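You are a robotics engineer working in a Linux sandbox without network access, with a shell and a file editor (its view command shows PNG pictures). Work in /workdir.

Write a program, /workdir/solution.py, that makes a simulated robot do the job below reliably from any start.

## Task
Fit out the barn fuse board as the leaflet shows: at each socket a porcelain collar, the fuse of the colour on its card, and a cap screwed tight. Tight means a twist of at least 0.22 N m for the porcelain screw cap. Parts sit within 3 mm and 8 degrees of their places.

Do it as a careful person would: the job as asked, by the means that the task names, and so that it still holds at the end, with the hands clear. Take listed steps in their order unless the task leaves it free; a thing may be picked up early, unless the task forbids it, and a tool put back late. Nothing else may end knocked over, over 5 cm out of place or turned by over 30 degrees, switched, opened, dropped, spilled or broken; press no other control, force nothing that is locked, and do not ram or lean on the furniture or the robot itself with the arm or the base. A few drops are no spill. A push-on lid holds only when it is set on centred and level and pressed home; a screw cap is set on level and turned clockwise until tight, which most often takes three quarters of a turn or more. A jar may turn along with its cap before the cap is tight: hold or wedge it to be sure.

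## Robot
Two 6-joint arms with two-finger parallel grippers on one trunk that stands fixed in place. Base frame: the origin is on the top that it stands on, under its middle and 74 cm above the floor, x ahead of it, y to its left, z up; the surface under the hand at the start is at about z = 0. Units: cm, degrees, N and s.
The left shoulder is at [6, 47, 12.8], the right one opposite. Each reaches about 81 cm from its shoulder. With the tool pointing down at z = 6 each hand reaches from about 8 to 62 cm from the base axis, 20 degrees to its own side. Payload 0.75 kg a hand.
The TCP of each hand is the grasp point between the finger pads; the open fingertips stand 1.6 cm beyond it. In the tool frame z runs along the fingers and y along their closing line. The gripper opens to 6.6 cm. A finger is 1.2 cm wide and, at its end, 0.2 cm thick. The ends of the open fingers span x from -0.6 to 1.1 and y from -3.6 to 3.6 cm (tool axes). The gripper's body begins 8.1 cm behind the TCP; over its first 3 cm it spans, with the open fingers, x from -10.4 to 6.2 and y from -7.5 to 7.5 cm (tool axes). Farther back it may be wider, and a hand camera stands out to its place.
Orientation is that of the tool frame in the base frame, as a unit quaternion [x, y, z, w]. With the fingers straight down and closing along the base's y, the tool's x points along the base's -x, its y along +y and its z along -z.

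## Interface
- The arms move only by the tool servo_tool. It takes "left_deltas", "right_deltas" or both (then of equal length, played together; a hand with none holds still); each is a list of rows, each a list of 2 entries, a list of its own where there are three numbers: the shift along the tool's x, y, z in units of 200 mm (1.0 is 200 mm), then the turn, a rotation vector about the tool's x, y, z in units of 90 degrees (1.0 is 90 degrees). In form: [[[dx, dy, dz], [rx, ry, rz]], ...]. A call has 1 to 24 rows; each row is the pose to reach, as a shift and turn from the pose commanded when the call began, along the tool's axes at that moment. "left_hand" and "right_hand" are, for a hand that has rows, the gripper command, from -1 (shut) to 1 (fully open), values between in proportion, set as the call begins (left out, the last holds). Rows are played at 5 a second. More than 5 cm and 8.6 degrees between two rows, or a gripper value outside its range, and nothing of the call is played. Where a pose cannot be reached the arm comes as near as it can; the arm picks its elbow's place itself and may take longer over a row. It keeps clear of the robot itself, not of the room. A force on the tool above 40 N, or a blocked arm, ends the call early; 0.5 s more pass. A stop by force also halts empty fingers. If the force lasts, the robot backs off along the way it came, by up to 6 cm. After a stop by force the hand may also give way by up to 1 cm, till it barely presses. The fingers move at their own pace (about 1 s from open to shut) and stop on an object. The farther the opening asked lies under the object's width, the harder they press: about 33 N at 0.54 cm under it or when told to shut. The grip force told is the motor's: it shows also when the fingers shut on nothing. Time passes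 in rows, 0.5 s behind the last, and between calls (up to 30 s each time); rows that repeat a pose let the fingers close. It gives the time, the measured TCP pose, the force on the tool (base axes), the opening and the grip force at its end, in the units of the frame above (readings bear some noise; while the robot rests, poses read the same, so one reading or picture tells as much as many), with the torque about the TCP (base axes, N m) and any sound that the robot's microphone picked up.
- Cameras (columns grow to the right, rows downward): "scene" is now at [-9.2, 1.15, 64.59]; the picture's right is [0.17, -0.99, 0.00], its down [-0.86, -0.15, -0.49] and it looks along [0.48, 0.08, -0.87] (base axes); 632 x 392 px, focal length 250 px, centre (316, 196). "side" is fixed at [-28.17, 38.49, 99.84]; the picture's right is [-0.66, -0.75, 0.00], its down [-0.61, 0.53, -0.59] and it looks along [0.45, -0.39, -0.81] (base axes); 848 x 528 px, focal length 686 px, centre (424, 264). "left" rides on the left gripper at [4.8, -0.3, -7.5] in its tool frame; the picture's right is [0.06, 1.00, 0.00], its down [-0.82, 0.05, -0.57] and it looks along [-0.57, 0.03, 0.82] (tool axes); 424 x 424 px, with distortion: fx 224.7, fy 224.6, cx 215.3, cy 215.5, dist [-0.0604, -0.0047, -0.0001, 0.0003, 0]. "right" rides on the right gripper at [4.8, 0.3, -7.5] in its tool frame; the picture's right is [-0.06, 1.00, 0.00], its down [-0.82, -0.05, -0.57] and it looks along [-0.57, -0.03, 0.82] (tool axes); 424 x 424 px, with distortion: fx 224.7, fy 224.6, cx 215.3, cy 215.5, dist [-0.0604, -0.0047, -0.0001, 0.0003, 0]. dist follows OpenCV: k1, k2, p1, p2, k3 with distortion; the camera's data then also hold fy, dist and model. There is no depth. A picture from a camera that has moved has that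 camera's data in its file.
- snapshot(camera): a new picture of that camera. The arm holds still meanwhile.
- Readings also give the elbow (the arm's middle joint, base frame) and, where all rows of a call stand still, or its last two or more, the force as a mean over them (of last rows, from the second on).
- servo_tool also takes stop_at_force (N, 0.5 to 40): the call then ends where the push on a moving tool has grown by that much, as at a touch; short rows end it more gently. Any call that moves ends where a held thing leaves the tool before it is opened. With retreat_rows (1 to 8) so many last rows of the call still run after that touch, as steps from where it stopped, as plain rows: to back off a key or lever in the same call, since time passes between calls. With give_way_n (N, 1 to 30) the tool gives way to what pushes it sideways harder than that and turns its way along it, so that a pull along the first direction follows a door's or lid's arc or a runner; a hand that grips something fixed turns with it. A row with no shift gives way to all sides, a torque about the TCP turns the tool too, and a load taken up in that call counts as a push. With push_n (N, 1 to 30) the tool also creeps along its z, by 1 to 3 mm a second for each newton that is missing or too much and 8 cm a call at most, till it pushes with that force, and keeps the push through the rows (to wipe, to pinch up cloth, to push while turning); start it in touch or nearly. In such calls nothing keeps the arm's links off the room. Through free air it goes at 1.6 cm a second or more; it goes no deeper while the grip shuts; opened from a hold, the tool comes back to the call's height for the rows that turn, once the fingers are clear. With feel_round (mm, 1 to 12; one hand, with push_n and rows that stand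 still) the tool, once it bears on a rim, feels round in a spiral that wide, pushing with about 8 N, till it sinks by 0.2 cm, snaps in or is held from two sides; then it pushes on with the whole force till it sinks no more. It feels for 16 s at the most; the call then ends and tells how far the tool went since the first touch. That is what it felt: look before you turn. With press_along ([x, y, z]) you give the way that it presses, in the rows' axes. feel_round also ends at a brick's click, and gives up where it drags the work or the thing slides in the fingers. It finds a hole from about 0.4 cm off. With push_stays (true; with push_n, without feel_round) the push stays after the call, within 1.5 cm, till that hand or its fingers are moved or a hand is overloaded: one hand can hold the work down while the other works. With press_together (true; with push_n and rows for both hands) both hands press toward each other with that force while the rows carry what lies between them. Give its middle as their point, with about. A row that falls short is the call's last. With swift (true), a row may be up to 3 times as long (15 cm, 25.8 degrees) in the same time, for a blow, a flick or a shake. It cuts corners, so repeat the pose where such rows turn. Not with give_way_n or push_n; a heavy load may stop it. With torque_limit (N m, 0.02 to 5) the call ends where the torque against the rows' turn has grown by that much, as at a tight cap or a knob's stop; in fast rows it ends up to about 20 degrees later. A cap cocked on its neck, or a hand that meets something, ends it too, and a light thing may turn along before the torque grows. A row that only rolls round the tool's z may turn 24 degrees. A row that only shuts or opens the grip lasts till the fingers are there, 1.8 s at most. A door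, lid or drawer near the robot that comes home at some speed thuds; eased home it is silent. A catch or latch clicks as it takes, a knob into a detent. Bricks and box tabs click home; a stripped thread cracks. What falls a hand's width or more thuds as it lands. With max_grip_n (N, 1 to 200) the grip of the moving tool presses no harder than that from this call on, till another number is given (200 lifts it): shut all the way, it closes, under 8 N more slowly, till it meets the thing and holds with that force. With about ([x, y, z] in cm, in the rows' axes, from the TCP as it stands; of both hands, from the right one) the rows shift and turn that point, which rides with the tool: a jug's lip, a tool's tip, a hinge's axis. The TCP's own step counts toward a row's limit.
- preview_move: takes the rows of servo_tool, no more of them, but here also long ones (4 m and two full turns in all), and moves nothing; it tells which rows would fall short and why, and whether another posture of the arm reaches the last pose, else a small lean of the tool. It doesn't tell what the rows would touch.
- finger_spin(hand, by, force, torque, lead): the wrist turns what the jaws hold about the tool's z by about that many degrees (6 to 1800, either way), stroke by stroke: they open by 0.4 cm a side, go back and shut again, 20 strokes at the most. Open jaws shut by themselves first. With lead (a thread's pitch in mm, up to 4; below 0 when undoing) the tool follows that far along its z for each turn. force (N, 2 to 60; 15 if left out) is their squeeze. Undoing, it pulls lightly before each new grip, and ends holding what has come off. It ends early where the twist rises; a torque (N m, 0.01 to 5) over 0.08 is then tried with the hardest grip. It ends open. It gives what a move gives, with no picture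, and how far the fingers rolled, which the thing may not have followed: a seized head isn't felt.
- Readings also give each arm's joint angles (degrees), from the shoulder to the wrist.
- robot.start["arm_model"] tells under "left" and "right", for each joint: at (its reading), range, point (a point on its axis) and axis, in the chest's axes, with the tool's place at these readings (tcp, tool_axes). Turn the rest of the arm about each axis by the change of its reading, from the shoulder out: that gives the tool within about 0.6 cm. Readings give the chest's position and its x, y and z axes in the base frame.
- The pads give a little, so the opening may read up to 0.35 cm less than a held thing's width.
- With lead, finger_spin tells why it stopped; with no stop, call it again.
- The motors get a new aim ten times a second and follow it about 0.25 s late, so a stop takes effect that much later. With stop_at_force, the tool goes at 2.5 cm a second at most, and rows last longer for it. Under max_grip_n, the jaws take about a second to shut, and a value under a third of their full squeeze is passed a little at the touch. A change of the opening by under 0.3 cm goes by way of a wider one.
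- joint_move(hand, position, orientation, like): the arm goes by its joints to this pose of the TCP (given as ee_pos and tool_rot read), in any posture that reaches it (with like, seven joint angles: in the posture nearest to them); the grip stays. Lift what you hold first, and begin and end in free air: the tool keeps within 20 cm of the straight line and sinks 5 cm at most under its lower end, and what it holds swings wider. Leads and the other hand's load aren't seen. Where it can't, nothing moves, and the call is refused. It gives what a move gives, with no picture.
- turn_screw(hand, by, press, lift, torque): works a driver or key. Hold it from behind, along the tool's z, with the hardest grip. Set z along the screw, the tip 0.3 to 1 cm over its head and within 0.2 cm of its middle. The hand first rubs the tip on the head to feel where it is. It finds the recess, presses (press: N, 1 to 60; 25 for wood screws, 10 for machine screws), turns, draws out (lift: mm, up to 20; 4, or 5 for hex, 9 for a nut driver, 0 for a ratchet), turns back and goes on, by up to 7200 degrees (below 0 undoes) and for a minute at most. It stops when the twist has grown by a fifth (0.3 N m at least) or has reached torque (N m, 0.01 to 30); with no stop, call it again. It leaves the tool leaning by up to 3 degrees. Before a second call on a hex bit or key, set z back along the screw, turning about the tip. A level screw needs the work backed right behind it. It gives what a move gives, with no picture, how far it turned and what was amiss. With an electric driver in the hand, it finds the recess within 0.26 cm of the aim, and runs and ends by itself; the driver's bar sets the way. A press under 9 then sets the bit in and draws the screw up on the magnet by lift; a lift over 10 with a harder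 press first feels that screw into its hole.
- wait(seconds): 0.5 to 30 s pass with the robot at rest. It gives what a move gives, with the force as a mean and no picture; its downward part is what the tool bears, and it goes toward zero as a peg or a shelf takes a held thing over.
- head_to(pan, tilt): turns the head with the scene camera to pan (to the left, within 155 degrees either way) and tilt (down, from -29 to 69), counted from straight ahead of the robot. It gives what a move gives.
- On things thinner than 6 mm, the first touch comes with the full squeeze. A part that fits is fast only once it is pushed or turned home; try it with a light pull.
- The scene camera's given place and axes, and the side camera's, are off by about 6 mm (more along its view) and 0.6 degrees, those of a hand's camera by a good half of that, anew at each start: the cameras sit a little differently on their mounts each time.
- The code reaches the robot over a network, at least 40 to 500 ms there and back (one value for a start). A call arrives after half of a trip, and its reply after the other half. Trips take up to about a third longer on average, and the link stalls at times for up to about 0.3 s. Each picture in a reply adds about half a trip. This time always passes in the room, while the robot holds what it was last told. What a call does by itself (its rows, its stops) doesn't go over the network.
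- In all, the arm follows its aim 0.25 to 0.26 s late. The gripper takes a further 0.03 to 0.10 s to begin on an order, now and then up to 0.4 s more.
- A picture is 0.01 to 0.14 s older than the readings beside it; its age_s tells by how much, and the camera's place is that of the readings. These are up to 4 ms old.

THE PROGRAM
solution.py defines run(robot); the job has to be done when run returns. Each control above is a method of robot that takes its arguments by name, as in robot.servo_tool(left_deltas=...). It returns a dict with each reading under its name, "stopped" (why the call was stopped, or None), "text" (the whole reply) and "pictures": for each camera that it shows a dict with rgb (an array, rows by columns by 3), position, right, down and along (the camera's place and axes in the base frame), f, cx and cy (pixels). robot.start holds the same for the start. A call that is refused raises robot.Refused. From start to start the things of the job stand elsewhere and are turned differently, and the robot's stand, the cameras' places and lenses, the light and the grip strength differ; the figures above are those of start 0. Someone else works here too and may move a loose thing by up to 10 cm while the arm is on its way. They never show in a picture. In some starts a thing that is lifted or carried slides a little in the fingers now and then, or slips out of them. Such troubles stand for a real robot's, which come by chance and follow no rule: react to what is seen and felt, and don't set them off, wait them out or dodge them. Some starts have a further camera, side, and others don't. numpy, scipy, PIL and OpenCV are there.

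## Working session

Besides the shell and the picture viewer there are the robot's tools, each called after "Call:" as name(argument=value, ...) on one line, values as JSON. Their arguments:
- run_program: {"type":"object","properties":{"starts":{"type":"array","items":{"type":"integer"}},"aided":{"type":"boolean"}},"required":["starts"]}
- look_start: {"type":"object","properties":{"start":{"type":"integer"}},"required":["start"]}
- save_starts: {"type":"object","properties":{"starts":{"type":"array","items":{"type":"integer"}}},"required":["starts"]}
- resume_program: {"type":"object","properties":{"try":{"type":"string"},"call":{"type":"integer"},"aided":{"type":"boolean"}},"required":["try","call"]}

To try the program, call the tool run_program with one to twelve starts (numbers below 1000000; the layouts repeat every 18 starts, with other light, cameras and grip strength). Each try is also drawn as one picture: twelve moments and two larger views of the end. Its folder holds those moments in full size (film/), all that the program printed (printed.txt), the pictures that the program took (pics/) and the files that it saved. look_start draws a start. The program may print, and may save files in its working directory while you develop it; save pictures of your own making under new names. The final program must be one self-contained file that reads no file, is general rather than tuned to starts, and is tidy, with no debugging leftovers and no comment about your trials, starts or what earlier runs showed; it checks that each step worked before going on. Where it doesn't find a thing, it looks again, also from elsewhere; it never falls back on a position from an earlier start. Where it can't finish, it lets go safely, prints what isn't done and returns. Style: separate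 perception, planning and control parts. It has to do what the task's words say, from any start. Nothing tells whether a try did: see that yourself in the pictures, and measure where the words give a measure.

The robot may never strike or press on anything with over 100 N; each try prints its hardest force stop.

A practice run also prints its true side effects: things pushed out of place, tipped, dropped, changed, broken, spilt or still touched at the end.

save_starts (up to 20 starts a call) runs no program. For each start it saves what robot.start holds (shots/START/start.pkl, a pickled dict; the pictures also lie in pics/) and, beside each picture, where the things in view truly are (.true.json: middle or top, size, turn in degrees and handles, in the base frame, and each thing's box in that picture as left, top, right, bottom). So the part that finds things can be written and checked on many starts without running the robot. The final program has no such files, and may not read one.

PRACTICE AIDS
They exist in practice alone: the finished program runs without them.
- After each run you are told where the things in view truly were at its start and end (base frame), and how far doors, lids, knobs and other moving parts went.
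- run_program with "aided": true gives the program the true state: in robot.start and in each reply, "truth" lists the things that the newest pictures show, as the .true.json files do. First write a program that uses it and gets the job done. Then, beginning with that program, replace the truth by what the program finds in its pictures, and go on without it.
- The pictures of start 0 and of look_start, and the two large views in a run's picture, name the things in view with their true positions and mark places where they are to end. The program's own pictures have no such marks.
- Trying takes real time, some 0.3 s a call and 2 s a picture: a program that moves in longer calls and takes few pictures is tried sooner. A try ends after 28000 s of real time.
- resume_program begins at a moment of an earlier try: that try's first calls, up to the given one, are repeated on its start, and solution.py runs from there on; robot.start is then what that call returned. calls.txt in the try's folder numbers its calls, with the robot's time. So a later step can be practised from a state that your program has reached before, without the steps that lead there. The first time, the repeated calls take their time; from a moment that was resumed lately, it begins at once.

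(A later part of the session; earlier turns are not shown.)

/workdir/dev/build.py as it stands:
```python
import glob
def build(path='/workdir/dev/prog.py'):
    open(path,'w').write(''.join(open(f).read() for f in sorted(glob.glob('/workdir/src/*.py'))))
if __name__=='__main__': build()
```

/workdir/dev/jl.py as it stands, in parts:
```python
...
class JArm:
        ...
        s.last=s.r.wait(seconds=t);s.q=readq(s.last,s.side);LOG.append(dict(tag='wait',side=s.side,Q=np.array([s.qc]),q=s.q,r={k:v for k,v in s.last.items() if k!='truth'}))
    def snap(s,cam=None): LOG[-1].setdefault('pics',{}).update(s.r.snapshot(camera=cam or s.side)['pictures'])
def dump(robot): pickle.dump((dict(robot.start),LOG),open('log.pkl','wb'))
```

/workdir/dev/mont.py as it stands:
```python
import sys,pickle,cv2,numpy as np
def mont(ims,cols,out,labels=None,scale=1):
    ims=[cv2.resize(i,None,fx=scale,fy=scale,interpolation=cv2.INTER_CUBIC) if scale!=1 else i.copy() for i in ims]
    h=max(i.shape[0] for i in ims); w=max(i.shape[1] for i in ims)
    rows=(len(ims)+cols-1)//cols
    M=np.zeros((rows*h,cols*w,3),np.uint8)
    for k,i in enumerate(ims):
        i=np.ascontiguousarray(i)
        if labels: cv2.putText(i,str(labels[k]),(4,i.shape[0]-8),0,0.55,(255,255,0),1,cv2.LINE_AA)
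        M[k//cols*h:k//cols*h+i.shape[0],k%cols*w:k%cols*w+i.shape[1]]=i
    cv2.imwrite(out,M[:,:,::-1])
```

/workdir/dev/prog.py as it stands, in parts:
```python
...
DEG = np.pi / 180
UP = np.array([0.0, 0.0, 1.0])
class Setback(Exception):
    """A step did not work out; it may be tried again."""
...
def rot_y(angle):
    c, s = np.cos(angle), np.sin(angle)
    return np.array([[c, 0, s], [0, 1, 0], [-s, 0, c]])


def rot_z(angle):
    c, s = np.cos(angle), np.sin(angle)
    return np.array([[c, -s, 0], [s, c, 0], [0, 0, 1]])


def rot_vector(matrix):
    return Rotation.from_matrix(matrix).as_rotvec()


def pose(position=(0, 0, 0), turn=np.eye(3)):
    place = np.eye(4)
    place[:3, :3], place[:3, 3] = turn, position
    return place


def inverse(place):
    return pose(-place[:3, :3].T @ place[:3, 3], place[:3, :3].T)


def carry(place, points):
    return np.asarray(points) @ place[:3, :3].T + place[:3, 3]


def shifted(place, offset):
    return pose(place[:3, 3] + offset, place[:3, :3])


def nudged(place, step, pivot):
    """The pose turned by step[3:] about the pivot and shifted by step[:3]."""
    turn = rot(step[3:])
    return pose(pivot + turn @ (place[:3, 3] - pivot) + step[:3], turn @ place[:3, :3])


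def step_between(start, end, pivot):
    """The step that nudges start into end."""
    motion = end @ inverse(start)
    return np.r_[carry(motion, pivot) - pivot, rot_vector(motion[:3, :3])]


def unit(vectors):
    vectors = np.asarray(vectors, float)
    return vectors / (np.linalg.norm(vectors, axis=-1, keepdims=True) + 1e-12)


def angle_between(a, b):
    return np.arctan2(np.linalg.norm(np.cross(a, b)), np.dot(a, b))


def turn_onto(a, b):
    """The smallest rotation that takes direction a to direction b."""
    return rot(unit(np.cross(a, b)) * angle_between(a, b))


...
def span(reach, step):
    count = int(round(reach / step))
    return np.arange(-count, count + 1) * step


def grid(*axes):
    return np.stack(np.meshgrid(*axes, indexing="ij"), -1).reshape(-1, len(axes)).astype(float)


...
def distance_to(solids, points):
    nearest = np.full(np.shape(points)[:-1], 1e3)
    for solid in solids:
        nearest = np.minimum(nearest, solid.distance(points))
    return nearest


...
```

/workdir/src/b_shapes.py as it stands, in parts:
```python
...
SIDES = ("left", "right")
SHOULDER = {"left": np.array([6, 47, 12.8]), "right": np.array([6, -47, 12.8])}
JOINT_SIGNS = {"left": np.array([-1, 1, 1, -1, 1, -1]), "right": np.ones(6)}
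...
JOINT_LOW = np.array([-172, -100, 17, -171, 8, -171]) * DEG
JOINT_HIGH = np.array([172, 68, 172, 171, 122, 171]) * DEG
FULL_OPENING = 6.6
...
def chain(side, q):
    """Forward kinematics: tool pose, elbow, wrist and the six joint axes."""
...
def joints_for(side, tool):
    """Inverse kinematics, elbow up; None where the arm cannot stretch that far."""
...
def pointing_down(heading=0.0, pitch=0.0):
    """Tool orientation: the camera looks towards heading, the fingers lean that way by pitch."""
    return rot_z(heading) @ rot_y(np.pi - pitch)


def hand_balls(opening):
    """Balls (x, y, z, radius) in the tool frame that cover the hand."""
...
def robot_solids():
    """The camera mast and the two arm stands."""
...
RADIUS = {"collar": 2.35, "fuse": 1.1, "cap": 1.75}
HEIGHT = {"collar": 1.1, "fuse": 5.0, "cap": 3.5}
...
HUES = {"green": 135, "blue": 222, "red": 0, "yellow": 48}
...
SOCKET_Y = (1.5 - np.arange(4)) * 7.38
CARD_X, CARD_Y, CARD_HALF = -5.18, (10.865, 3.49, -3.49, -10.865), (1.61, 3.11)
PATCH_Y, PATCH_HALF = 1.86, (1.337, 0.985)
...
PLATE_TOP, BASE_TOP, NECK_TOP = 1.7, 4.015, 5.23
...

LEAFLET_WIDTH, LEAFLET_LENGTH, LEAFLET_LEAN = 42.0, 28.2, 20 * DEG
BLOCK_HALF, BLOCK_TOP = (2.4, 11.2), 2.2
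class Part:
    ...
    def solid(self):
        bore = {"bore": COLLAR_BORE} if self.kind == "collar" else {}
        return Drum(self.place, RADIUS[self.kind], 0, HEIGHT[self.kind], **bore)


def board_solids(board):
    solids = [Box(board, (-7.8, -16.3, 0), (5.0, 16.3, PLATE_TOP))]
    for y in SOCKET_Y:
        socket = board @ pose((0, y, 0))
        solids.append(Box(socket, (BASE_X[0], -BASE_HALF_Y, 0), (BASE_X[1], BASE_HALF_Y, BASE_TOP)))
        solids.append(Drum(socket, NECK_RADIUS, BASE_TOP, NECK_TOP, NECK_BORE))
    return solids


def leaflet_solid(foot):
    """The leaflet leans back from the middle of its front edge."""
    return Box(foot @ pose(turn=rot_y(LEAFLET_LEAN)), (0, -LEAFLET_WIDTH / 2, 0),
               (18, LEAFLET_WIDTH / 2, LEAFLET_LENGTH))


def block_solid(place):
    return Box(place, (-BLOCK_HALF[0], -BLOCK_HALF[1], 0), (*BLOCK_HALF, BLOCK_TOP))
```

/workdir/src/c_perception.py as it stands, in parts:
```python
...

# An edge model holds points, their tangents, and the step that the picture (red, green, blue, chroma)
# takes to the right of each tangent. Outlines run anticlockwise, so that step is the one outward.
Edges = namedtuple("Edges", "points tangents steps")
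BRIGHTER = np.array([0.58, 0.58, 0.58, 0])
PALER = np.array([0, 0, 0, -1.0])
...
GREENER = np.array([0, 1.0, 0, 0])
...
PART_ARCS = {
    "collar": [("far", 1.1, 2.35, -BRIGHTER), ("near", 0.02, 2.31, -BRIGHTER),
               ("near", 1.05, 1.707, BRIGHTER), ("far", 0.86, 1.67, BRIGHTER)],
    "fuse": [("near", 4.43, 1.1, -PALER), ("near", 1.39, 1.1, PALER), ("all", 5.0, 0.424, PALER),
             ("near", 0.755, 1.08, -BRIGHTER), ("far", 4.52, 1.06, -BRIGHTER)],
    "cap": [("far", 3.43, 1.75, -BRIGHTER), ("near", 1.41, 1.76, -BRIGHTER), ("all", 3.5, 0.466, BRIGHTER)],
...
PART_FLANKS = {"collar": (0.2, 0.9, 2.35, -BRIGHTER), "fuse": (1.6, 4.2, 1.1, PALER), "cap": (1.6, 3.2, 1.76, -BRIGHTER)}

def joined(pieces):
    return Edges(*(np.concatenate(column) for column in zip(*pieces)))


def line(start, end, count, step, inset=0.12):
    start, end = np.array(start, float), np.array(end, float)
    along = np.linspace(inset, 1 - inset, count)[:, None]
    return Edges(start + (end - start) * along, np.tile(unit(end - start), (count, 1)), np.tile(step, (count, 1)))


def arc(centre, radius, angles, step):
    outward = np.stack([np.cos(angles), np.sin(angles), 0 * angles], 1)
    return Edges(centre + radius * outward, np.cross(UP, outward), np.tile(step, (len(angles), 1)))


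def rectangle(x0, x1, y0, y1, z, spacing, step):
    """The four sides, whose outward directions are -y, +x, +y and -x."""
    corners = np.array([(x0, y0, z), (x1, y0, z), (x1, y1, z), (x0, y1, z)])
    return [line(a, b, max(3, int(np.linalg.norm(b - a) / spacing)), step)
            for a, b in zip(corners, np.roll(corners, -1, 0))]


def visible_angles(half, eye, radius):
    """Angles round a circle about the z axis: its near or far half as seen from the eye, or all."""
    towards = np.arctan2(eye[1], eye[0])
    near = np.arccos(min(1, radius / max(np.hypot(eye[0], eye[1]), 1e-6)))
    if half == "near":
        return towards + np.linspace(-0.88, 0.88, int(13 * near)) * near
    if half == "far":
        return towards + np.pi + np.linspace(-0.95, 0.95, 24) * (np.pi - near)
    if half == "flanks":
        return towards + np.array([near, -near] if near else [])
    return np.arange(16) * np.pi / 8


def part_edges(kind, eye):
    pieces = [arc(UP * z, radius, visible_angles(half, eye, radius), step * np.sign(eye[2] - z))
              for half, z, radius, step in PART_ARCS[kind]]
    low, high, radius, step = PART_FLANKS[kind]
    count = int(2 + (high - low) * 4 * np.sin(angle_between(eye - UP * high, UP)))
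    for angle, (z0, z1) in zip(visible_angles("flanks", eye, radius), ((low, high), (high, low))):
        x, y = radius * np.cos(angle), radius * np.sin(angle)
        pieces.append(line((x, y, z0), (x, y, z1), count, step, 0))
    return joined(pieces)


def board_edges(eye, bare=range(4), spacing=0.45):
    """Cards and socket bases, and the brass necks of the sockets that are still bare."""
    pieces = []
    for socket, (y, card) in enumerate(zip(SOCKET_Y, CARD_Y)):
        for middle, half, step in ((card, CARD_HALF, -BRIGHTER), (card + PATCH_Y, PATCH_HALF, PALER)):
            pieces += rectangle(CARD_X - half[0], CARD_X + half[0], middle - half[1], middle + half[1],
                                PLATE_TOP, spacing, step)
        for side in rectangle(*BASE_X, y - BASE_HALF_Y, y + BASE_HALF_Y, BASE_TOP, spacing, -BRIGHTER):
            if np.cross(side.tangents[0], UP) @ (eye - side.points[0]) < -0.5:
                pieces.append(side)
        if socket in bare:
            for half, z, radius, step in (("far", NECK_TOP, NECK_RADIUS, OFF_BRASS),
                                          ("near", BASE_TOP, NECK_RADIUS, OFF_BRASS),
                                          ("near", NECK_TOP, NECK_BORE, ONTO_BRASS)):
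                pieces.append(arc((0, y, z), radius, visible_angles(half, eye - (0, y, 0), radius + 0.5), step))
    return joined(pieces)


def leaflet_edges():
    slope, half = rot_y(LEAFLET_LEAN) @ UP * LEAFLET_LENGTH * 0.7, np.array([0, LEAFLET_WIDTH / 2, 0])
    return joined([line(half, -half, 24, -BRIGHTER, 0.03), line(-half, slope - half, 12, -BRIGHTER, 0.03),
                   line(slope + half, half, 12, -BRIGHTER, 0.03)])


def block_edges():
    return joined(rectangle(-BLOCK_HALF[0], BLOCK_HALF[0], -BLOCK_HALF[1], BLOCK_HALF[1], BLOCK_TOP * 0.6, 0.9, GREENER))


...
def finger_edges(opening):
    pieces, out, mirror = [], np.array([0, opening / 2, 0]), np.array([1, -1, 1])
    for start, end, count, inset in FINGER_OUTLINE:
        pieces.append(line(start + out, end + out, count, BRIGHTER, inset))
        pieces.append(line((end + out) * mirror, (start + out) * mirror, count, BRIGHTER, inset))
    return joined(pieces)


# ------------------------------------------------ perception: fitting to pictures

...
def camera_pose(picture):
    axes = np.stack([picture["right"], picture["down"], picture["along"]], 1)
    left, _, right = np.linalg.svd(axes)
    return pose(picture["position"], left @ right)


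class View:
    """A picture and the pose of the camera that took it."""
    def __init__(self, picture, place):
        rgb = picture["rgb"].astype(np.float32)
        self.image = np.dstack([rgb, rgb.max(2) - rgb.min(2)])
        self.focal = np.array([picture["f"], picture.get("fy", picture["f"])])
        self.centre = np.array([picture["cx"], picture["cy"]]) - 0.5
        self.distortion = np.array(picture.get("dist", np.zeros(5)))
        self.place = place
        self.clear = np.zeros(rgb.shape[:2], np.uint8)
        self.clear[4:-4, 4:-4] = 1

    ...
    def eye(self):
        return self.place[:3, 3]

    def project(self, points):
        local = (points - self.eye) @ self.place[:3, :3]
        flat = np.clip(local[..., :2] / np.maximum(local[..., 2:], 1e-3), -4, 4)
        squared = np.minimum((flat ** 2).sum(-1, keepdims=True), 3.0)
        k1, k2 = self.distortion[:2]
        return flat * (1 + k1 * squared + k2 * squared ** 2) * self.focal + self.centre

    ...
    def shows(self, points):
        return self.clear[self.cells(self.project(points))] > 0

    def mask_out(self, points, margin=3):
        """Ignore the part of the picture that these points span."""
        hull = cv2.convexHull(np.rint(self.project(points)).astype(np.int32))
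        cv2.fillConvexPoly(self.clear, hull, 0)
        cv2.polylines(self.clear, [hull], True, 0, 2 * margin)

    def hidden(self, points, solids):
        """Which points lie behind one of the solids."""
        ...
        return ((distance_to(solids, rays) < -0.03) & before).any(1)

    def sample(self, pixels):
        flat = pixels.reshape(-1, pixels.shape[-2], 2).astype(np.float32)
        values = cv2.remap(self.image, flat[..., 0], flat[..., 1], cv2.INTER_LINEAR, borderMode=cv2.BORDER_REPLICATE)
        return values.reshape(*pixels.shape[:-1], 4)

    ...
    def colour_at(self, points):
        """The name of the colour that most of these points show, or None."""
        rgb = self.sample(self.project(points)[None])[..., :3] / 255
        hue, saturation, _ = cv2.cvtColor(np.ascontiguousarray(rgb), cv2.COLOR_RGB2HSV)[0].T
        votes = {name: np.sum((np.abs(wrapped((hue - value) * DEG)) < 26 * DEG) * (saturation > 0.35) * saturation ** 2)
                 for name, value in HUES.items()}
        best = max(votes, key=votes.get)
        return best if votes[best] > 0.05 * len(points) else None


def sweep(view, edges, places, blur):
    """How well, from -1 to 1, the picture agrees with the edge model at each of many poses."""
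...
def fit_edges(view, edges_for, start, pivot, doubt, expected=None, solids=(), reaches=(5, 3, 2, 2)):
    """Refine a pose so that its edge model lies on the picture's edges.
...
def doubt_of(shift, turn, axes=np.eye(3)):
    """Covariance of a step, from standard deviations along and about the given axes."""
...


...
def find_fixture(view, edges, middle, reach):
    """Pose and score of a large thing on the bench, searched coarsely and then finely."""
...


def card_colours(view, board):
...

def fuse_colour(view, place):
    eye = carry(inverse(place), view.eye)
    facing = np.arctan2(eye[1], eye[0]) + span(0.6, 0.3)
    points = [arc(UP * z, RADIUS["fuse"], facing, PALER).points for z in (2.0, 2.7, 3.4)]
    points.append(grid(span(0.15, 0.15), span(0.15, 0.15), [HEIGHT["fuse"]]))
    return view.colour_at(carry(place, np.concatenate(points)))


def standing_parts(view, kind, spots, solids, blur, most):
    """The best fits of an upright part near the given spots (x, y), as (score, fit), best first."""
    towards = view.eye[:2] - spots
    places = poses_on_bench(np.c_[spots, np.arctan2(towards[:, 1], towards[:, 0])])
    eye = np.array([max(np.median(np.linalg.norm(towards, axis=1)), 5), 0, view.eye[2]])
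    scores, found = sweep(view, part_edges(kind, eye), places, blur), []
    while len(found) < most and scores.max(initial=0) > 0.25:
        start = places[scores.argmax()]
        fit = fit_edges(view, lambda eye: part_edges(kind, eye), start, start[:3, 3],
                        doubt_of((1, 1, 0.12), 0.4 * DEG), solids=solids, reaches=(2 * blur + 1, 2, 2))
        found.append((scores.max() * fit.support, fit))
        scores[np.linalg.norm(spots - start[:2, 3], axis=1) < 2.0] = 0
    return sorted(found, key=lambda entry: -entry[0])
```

View /workdir/v/a.png

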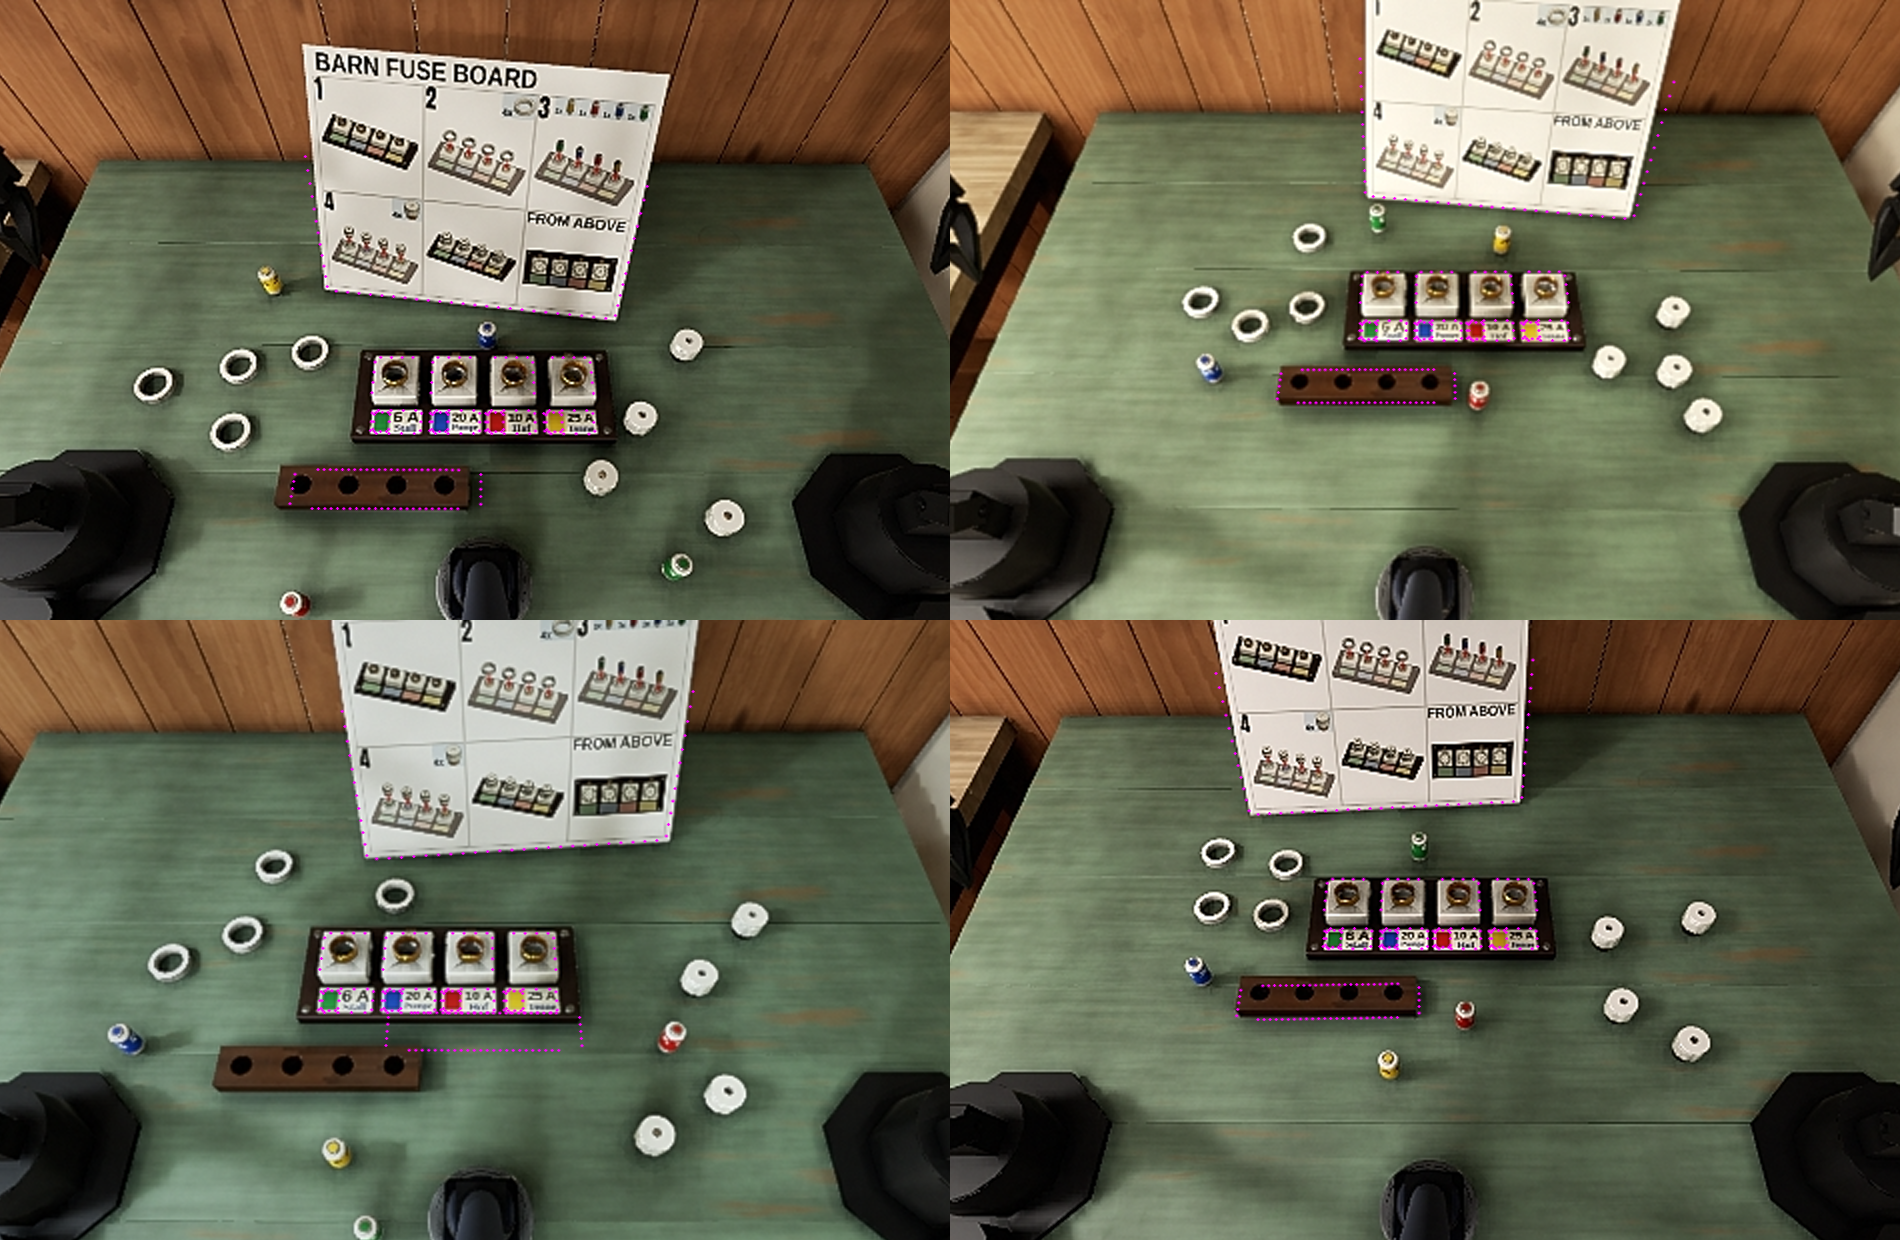

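```bash
cd /workdir/src; python - <<'E'
s=open('c_perception.py').read()
s=s.replace('''# An edge model holds points, their tangents, and the step that the picture (red, green, blue, chroma)
# takes to the right of each tangent. Outlines run anticlockwise, so that step is the one outward.''','''# An edge model holds points, their tangents, and the step in red, green and blue that the picture
# takes to the right of each tangent. Outlines run anticlockwise, so that step is the one outward.''')
a=s.index('BRIGHTER = ');b=s.index('def joined')
s=s[:a]+'''BRIGHTER = np.array([0.58, 0.58, 0.58])
OFF_BRASS = np.array([0.15, 0.45, 0.88])
ONTO_BRASS = np.array([0.81, 0.56, 0.15])
OFF_WOOD = np.array([-0.4, 0.9, 0.1])
OFF_COLOUR = {"green": np.array([0.85, -0.55, 0.1]), "blue": np.array([0.55, 0.3, -0.75]),
              "red": np.array([-0.55, 0.8, 0.1]), "yellow": np.array([-0.5, -0.1, 0.85]), None: BRIGHTER}


def part_lines(kind, colour):
    """A part's arcs (the half that shows, height, radius, step) and its flank (from, to, radius, step)."""
    if kind == "collar":
        return ([("far", 1.1, 2.35, -BRIGHTER), ("near", 0.02, 2.31, -BRIGHTER),
                 ("near", 1.05, 1.707, BRIGHTER), ("far", 0.86, 1.67, BRIGHTER)], (0.2, 0.9, 2.35, -BRIGHTER))
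    if kind == "cap":
        return ([("far", 3.43, 1.75, -BRIGHTER), ("near", 1.41, 1.76, -BRIGHTER), ("all", 3.5, 0.466, BRIGHTER)],
                (1.6, 3.2, 1.76, -BRIGHTER))
    off_band = OFF_COLOUR[colour]
    return ([("near", 4.43, 1.1, -off_band), ("near", 1.39, 1.1, off_band), ("all", 5.0, 0.424, off_band),
             ("near", 0.755, 1.08, -BRIGHTER), ("far", 4.52, 1.06, -BRIGHTER)], (1.6, 4.2, 1.1, off_band))


'''+s[b:]
s=s.replace('''def part_edges(kind, eye):
    pieces = [arc(UP * z, radius, visible_angles(half, eye, radius), step * np.sign(eye[2] - z))
              for half, z, radius, step in PART_ARCS[kind]]
    low, high, radius, step = PART_FLANKS[kind]
''','''def part_edges(kind, colour, eye):
    arcs, flank = part_lines(kind, colour)
    pieces = [arc(UP * z, radius, visible_angles(half, eye, radius), step * np.sign(eye[2] - z))
              for half, z, radius, step in arcs]
    low, high, radius, step = flank
''')
s=s.replace("def board_edges(eye, bare=range(4), spacing=0.45):","def board_edges(eye, colours, bare, spacing=0.45):")
s=s.replace("""        for middle, half, step in ((card, CARD_HALF, -BRIGHTER), (card + PATCH_Y, PATCH_HALF, PALER)):""","""        for middle, half, step in ((card, CARD_HALF, -BRIGHTER),
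                                   (card + PATCH_Y, PATCH_HALF, OFF_COLOUR[colours[socket]])):""")
s=s.replace("""            if np.cross(side.tangents[0], UP) @ (eye - side.points[0]) < -0.5:""","""            if not faces(side, eye, -0.5):""")
s=s.replace('''def visible_angles(''','''def faces(side, eye, by=0.0):
    return np.cross(side.tangents[0], UP) @ (eye - side.points[0]) > by


def visible_angles(''')
s=s.replace('''def block_edges():
    return joined(rectangle(-BLOCK_HALF[0], BLOCK_HALF[0], -BLOCK_HALF[1], BLOCK_HALF[1], BLOCK_TOP * 0.6, 0.9, GREENER))''','''def block_edges(eye):
    x, y = BLOCK_HALF
    low, high = (rectangle(-x, x, -y, y, z, 0.7, OFF_WOOD) for z in (0, BLOCK_TOP))
    return joined([foot if faces(foot, eye) else top for foot, top in zip(low, high)])''')
s=s.replace('''        rgb = picture["rgb"].astype(np.float32)
        self.image = np.dstack([rgb, rgb.max(2) - rgb.min(2)])
''','''        self.image = picture["rgb"].astype(np.float32)
''').replace("np.zeros(rgb.shape[:2], np.uint8)","np.zeros(self.image.shape[:2], np.uint8)").replace("*pixels.shape[:-1], 4)","*pixels.shape[:-1], 3)")
s=s.replace('''        rgb = self.sample(self.project(points)[None])[..., :3] / 255
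        hue, saturation, _ = cv2.cvtColor(np.ascontiguousarray(rgb), cv2.COLOR_RGB2HSV)[0].T''','''        hue, saturation, _ = cv2.cvtColor(self.sample(self.project(points)[None]) / 255, cv2.COLOR_RGB2HSV)[0].T''')
s=s.replace("facing, PALER)","facing, BRIGHTER)").replace("def standing_parts(view, kind, spots","def standing_parts(view, kind, colour, spots").replace("part_edges(kind, eye)","part_edges(kind, colour, eye)")
open('c_perception.py','w').write(s)
s=open('b_shapes.py').read().replace("42.0, 28.2, 20 * DEG","42.0, 29.7, 26 * DEG");open('b_shapes.py','w').write(s)
E
cat > /workdir/dev/t_scene.py <<'E'
import sys,pickle,json,time; sys.path.insert(0,'/workdir/dev')
import build; build.build()
from prog import *
from mont import mont
np.set_printoptions(precision=2,suppress=True,linewidth=200)
pics=[(st,pickle.load(open(f'/workdir/runs/007_start{st}/scene.pkl','rb'))[1][0]) for st in (4,6,13,16)]+[(i,pickle.load(open(f'/workdir/shots/{i}/start.pkl','rb'))['pictures']['scene']) for i in (0,2,5,7,9,10,15,17)]
for st,p in pics:
    v=View(p,camera_pose(p));t=time.time()
    mid=np.array([35,0,0.]);E=board_edges(v.eye-mid,[None]*4,(),1.3)
    B,sc=find_fixture(v,E,mid,(20,16,24*DEG));L,sl=find_fixture(v,leaflet_edges(),np.array([52,0,0.]),(20,24,28*DEG));m=np.r_[B[:2,3]+(-13,10),0];K,sk=find_fixture(v,block_edges(v.eye-m),m,(8,20,24*DEG))
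    print(st,B[:2,3],round(sc,2),L[:2,3],np.degrees(np.arctan2(L[1,0],L[0,0])).round(),round(sl,2),K[:2,3]-B[:2,3],round(sk,2),''.join((c or '-')[0] for c in card_colours(v,B)),round(time.time()-t,1))
    spots=grid(np.arange(-12,68,.35),span(58,.35));S=board_solids(B)+[leaflet_solid(L),block_solid(K)]+robot_solids()
    spots=spots[distance_to(S,np.c_[spots,np.ones(len(spots))])>0.5]
    print('   ',[[(round(float(a),2),*f.place[:2,3].round().astype(int).tolist(),(fuse_colour(v,f.place) or '-')[0]) for a,f in standing_parts(v,'fuse',c,spots,S,1.0,4)[:2]] for c in HUES])
E
python /workdir/dev/t_scene.py
```

```text
4 [25.  -0.2] 0.73 [39.2  2. ] -7.0 0.89 [-13.4  13.4] 0.47 gbry 2.1
    [[(0.36, 2, -21, 'g'), (0.3, 32, -1, 'b')], [(0.47, 32, -1, 'b'), (0.16, 28, 32, '-')], [(0.3, -2, 20, 'r'), (0.21, 41, 30, 'y')], [(0.54, 42, 30, 'y'), (0.26, -2, 20, 'r')]]
6 [38.6 -4.6] 0.53 [ 58.2 -10.2] -6.0 0.82 [-13.2  12.8] 0.53 gbry 1.4
    [[(0.39, 53, 8, 'g'), (0.24, 37, 17, 'y')], [(0.38, 27, 28, 'b'), (0.14, 37, 17, 'y')], [(0.46, 23, -6, 'r'), (0.23, 37, 17, 'y')], [(0.54, 49, -10, 'y'), (0.44, 23, -6, 'r')]]
13 [30.8  5.2] 0.61 [50.6 -5. ] 4.0 0.86 [-13.6  13. ] 0.53 gbry 1.5
    [[(0.24, 46, 28, '-'), (0.21, 31, 38, '-')], [(0.45, 20, 40, 'b'), (0.14, 46, 28, '-')], [(0.52, 20, -21, 'r'), (0.22, 46, 28, '-')], [(0.49, 20, -21, 'r'), (0.45, 7, 15, 'y')]]
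16 [40.2  0. ] 0.64 [60.8  7. ] 4.0 0.87 [-13.6  12.8] 0.57 gbry 2.4
    [[(0.37, 50, 2, 'g'), (0.25, 39, 21, 'y')], [(0.37, 29, 29, 'b'), (0.19, 48, 21, '-')], [(0.41, 23, -4, 'r'), (0.22, 40, 30, '-')], [(0.51, 17, 5, 'y'), (0.37, 23, -4, 'r')]]
0 [25.2  5.6] 0.61 [40.6 -2.4] 10.0 0.87 [-13.6  13.2] 0.45 gbry 1.5
    [[(0.31, 30, 36, 'g'), (0.29, 47, 32, '-')], [(0.27, 6, 16, 'b'), (0.16, 47, 32, '-')], [(0.41, 30, -12, 'r'), (0.28, 47, 32, '-')], [(0.45, 13, -1, 'y'), (0.39, 30, -12, 'r')]]
2 [34.6  4. ] 0.57 [53.4 -5. ] 14.0 0.88 [-13.6  12.8] 0.51 gbry 1.7
    [[(0.26, 36, 26, '-'), (0.25, 45, 30, 'y')], [(0.18, 36, 26, '-'), (0.17, 45, 30, 'y')], [(0.4, 16, -5, 'r'), (0.25, 45, 30, 'y')], [(0.5, 23, -1, 'y'), (0.38, 16, -5, 'r')]]
5 [29.4  0.2] 0.59 [41.  -1.2] -9.0 0.9 [-13.4  13.2] 0.52 gbry 1.5
    [[(0.42, 33, 19, 'g'), (0.36, 30, 37, 'b')], [(0.51, 30, 37, 'b'), (0.13, 27, 30, '-')], [(0.4, 20, 31, 'r'), (0.31, 30, 37, 'b')], [(0.45, 6, 6, 'y'), (0.36, 20, 31, 'r')]]
7 [40.2  4.2] 0.64 [55.8  4.8] 9.0 0.89 [-13.6  12.8] 0.55 gbry 1.5
    [[(0.42, 44, -14, 'g'), (0.21, 39, 27, '-')], [(0.13, 39, 27, '-'), (0.12, 30, 32, '-')], [(0.55, 28, -23, 'r'), (0.27, 20, 11, 'y')], [(0.54, 20, 11, 'y'), (0.53, 28, -23, 'r')]]
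9 [26.  -0.2] 0.58 [ 41. -13.] 14.0 0.75 [-13.8  13.4] 0.35 gbry 1.9
    [[(0.27, 40, 24, 'y'), (0.23, 5, 20, 'g')], [(0.37, 23, 21, 'b'), (0.21, 39, 24, 'y')], [(0.45, 12, -9, 'r'), (0.24, 40, 24, 'y')], [(0.55, 15, -15, 'y'), (0.43, 12, -9, 'r')]]
10 [29.8  4.2] 0.63 [49.6 -0.6] -7.0 0.88 [-13.4  13. ] 0.49 gbry 1.5
    [[(0.28, 36, 39, 'b'), (0.27, 16, -2, 'g')], [(0.39, 36, 39, 'b'), (0.15, 41, 19, '-')], [(0.41, 12, -10, 'r'), (0.27, 1, 28, 'y')], [(0.45, 1, 28, 'y'), (0.39, 12, -10, 'r')]]
15 [24.6 -5.2] 0.62 [ 46.  -18.4] 2.0 0.89 [-13.2  13. ] 0.48 gbry 1.7
    [[(0.31, 34, -9, 'y'), (0.23, 38, 10, '-')], [(0.4, 5, -7, 'b'), (0.15, 38, 10, '-')], [(0.26, 5, 9, 'r'), (0.24, 23, 13, 'y')], [(0.49, 23, 13, 'y'), (0.24, 5, 9, 'r')]]
17 [41.8 -0.6] 0.57 [64.6  8.6] 0.0 0.62 [-13.6  13. ] 0.62 gbry 1.4
    [[(0.4, 27, -6, 'g'), (0.26, 41, 29, '-')], [(0.4, 32, -3, 'b'), (0.15, 53, 19, '-')], [(0.36, 54, -7, 'r'), (0.26, 54, 18, '-')], [(0.52, 32, -12, 'y'), (0.33, 54, -7, 'r')]]
```

```bash
cd /workdir/src; python - <<'E'
s=open('c_perception.py').read()
s=s.replace('''    off_band = OFF_COLOUR[colour]
''','''    if colour is None:
        return [("all", 4.5, 1.08, -BRIGHTER), ("all", 5.0, 0.55, BRIGHTER)], (4.3, 4.5, 1.08, -BRIGHTER)
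    off_band = OFF_COLOUR[colour]
''')
s=s.replace('''        if socket in bare:
            for half''','''        if socket in bare:
            for half''')
s+='''

def finger_fit(picture, mount, opening):
    """The tool's pose as its own camera sees the fingers; the camera is put at its stated mount."""
    view, edges = View(picture, mount), finger_edges(opening)
    places = np.array([pose(offset) for offset in grid(*[span(0.9, 0.15)] * 3)])
    start = places[sweep(view, edges, places, 2.5).argmax()]
    return fit_edges(view, lambda eye: edges, start, view.eye, doubt_of(1.0, 0.3 * DEG), pose(), reaches=(6, 4, 3, 2))


def mask_hand(view, tool, opening):
    """Ignore what the fingers and their carriages cover."""
    for sign in (1, -1):
        for piece in ([(0.9, 0, 1.55), (-0.2, 0, 1.55), (-2.5, 0.6, -5), (1.7, 2.1, -2.5), (0, 4, -5)],
                      [(1.7, 0.4, -2.7), (1.7, 6, -2.7), (-2.5, 0.6, -5), (-2.5, 8, -5), (-4, 0.6, -8), (0, 6, -7)]):
            view.mask_out(carry(tool, (np.array(piece) + (0, opening / 2, 0)) * (1, sign, 1)))


def mask_part(view, part, margin=3):
    angles = np.arange(24) * np.pi / 12
    rims = [arc(UP * z, RADIUS[part.kind], angles, BRIGHTER).points for z in (0, HEIGHT[part.kind])]
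    view.mask_out(carry(part.place, np.concatenate(rims)), margin)


# ------------------------------------------------- perception: what is on the bench

class Bench:
    """All that is known of the things on the bench."""

    def __init__(self, board, colours, leaflet, block):
        self.board, self.colours, self.leaflet, self.block = board, colours, leaflet, block
        self.loose = []
        self.fitted = [{} for _ in SOCKET_Y]

    def socket(self, index, height=0.0, board=None):
        return (self.board if board is None else board) @ pose((0, SOCKET_Y[index], height))

    def bare(self):
        return [index for index, parts in enumerate(self.fitted) if not parts]

    def fixtures(self):
        solids = robot_solids()
        if self.leaflet is not None:
            solids.append(leaflet_solid(self.leaflet))
        if self.block is not None:
            solids.append(block_solid(self.block))
        return solids

    def solids(self, but_part=None, but_socket=None):
        sockets = [index for index in range(len(SOCKET_Y)) if index != but_socket]
        parts = self.loose + [part for index in sockets for part in self.fitted[index].values()]
        return (self.fixtures() + board_solids(self.board, sockets)
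                + [part.solid() for part in parts if part is not but_part])


def find_board(view):
    """The board's pose and its cards' colours in a picture of the whole bench, or None."""
    middle = np.array([35.0, 0, 0])
    board, score = find_fixture(view, board_edges(view.eye - middle, [None] * 4, (), 1.3), middle, (22, 20, 32 * DEG))
    colours = card_colours(view, board)
    return (board, colours) if score > 0.4 and None not in colours else None


def find_leaflet(view, board):
    foot, score = find_fixture(view, leaflet_edges(), board[:3, 3] + (22, 0, 0), (18, 26, 32 * DEG))
    return foot if score > 0.45 else None


def find_block(view, board):
    middle = board[:3, 3] + (-13, 8, 0)
    place, score = find_fixture(view, block_edges(view.eye - middle), middle, (12, 22, 32 * DEG))
    return place if score > 0.3 else None


def find_loose_parts(view, bench):
    """The parts that stand on the bench, in a picture of all of it."""
    solids = bench.fixtures() + board_solids(bench.board)
    solids += [part.solid() for parts in bench.fitted for part in parts.values()]
    spots, parts = grid(np.arange(-14, 72, 0.35), span(58, 0.35)), []
    spots = spots[distance_to(solids, np.c_[spots, np.ones(len(spots))]) > 0.3]
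    for kind, least in (("cap", 0.55), ("collar", 0.45), ("fuse", 0.3)):
        for score, fit in standing_parts(view, kind, None, spots, solids, 1.0, 9):
            top = carry(fit.place, UP * HEIGHT[kind])[None]
            if score > least and not view.hidden(top, solids)[0] and not in_front_of(view, top[0], solids, kind):
                part = Part(kind, fit.place, fuse_colour(view, fit.place) if kind == "fuse" else None)
                parts.append(part)
                spots = spots[np.linalg.norm(spots - fit.place[:2, 3], axis=1) > RADIUS[kind] + 0.5]
    return parts


def in_front_of(view, top, solids, kind):
    """Whether the line of sight through a part's top goes on into a solid, which may pass for the part."""
    beyond = top + unit(top - view.eye) * np.arange(0, 6, 0.4)[:, None]
    beyond = beyond[beyond[:, 2] > max(PLATE_TOP + 0.7, HEIGHT[kind] - 2)]
    return bool((distance_to(solids, beyond) < 0).any())
'''
open('c_perception.py','w').write(s)
s=open('b_shapes.py').read()
s=s.replace('''def board_solids(board):''','''def board_solids(board, sockets=range(4)):''').replace('''    for y in SOCKET_Y:
        socket = board @ pose((0, y, 0))
''','''    for index in sockets:
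        socket = board @ pose((0, SOCKET_Y[index], 0))
''')
open('b_shapes.py','w').write(s)
E
cat > d_calibration.py <<'E'


# --------------------------------------------------------------- calibration

class Calibration:
    """Learns from the hand cameras how far each arm is off its readings, and where the board is.

    The state is the board's x, y and heading, then for each arm six joint offsets, the sag of two
    wrist joints, and the step from the tool's stated pose on its camera to the true one.
    """

    ARM_DOUBT = np.r_[np.array([2, 1.5, 1.5, 4, 2, 4, 0.4, 0.4]) * DEG, [0.4] * 3, [0.3 * DEG] * 3]
    ARM_GUESS = np.r_[np.zeros(6), -0.35 * DEG, -0.25 * DEG, np.zeros(6)]
    UNMODELLED = doubt_of(0.05, 0.2 * DEG)

    def __init__(self, mounts):
        self.mounts = mounts
        self.guess = np.r_[np.zeros(3), self.ARM_GUESS, self.ARM_GUESS]
        self.doubt = np.r_[2.0, 2.0, 3 * DEG, self.ARM_DOUBT, self.ARM_DOUBT]
        self.state = self.guess.copy()
        self.sightings = []

    def expect_board(self, board):
        self.guess[:3] = self.state[:3] = *board[:2, 3], np.arctan2(board[1, 0], board[0, 0])

    def indices(self, side):
        return 3 + len(self.ARM_GUESS) * SIDES.index(side) + np.arange(len(self.ARM_GUESS))

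    def arm_state(self, side, state):
        return (self.state if state is None else state)[self.indices(side)]

    def board(self, state=None):
        x, y, heading = (self.state if state is None else state)[:3]
        return pose((x, y, 0), rot_z(heading))

    def offsets(self, side, q, state=None):
        own, links = self.arm_state(side, state), chain(side, q)
        lever = links.axes[3:5] @ np.cross(UP, links.tool[:3, 2])
        return own[:6] + np.r_[0, 0, 0, own[6:8] * lever, 0]

    def tool(self, side, q, state=None):
        return chain(side, q + self.offsets(side, q, state)).tool

    def joints(self, side, tool):
        """The readings at which the tool truly has this pose, or None if it is out of reach."""
        q = joints_for(side, tool)
        if q is None:
            return None
        q = q - self.offsets(side, q)
        return q if np.all(q > JOINT_LOW) and np.all(q < JOINT_HIGH) else None

    def mount(self, side, state=None):
        stated = self.mounts[side]
        return inverse(nudged(pose(), self.arm_state(side, state)[8:], stated[:3, 3])) @ stated

    def camera(self, side, q, state=None):
        return self.tool(side, q, state) @ self.mount(side, state)

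    def saw_fingers(self, side, fit):
        step = step_between(pose(), fit.place, self.mounts[side][:3, 3])
        noise = np.linalg.inv(fit.information + np.eye(6)) + doubt_of(0.03, 0.3 * DEG)
        self.add(side, lambda state: self.arm_state(side, state)[8:] - step, noise)

    def saw_board(self, side, q, view, fit, pivot):
        seen = inverse(view.place) @ fit.place
        in_board = carry(inverse(fit.place), pivot)

        def miss(state):
            board = self.board(state)
            return step_between(board, self.camera(side, q, state) @ seen, carry(board, in_board))

        self.add(side, miss, np.linalg.inv(fit.information + np.eye(6)) + self.UNMODELLED)

    def add(self, side, miss, noise):
        self.sightings.append({"miss": miss, "weight": np.linalg.inv(noise), "columns": np.r_[:3, self.indices(side)]})
        early = len(self.sightings) <= 30
        for _ in range(2):
            for sighting in self.sightings if early else self.sightings[-1:]:
                self.linearise(sighting)
            self.solve()

    def linearise(self, sighting):
        value = sighting["miss"](self.state)
        slope = np.zeros((len(value), len(self.state)))
        for column in sighting["columns"]:
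            slope[:, column] = (sighting["miss"](self.state + 1e-5 * np.eye(len(self.state))[column]) - value) * 1e5
        sighting.update(slope=slope, constant=value - slope @ self.state)

    def solve(self):
        for robust in (False, True, True):
            information, pull = np.diag(self.doubt ** -2.0), self.guess * self.doubt ** -2.0
            for sighting in self.sightings:
                slope, constant, weight = sighting["slope"], sighting["constant"], sighting["weight"]
                if robust:
                    miss = constant + slope @ self.state
                    weight = weight / (1 + miss @ weight @ miss / 25)
                information += slope.T @ weight @ slope
                pull -= slope.T @ weight @ constant
            self.state = np.linalg.solve(information, pull)
E
cat > e_planning.py <<'E'


# ------------------------------------------------------------------ planning

TIP = 1.6                                                   # fingertips beyond the TCP
TIP_HEIGHT = {"collar": 0.2, "fuse": 3.2, "cap": 1.85}      # how far down a part the fingertips reach
GRIP_TOP = {"collar": 1.1, "fuse": 4.6, "cap": 3.5}
OPENING = {"collar": 6.6, "fuse": 4.4, "cap": 5.5}          # on the way to a part
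RIM = {"collar": NECK_TOP, "fuse": NECK_TOP, "cap": 7.3}    # height of a part's foot where it can first touch
SEAT = {"collar": BASE_TOP, "fuse": 2.3, "cap": 4.6}        # and where it comes to rest
PITCHES = np.array([0, 12, 22, 30, 37]) * DEG
HEADINGS = np.arange(-11, 13) * 15 * DEG

Stance = namedtuple("Stance", "cost side tool")


def grip_on(kind, pitch):
    """The tool's pose in the frame of the part that it holds."""
    half = (GRIP_TOP[kind] - TIP_HEIGHT[kind]) / 2
    turn = pointing_down(0, pitch)
    pad = np.array([0.0 if kind == "cap" else 0.2, 0, TIP - half])
    height = TIP_HEIGHT[kind] + half * np.cos(pitch) + 0.6 * abs(np.sin(pitch))
    return pose(UP * height - turn @ pad, turn)


def hover_rise(kind):
    """How far above its grip the hand looks at a part."""
    return HEIGHT[kind] - TIP_HEIGHT[kind] + 1.8


def spun_like(place, other):
    """The pose of a round thing, spun about its axis so that it is as near to the other as can be."""
    return pose(place[:3, 3], turn_onto(other[:3, 2], place[:3, 2]) @ other[:3, :3])


class Planner:
    def __init__(self, bench, calibration):
        self.bench, self.calibration = bench, calibration

    def clearance(self, side, path, opening, solids, held=None):
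        """For each row of joint readings, the smallest gap between the arm and the solids or the bench."""
        balls = hand_balls(opening)
        if held is not None:
            balls = np.vstack([balls, part_balls(held)])
        above_bench = np.r_[balls[:, 2] < 0, np.ones(3, bool)] if held is None else True
        centres = []
        for q in path:
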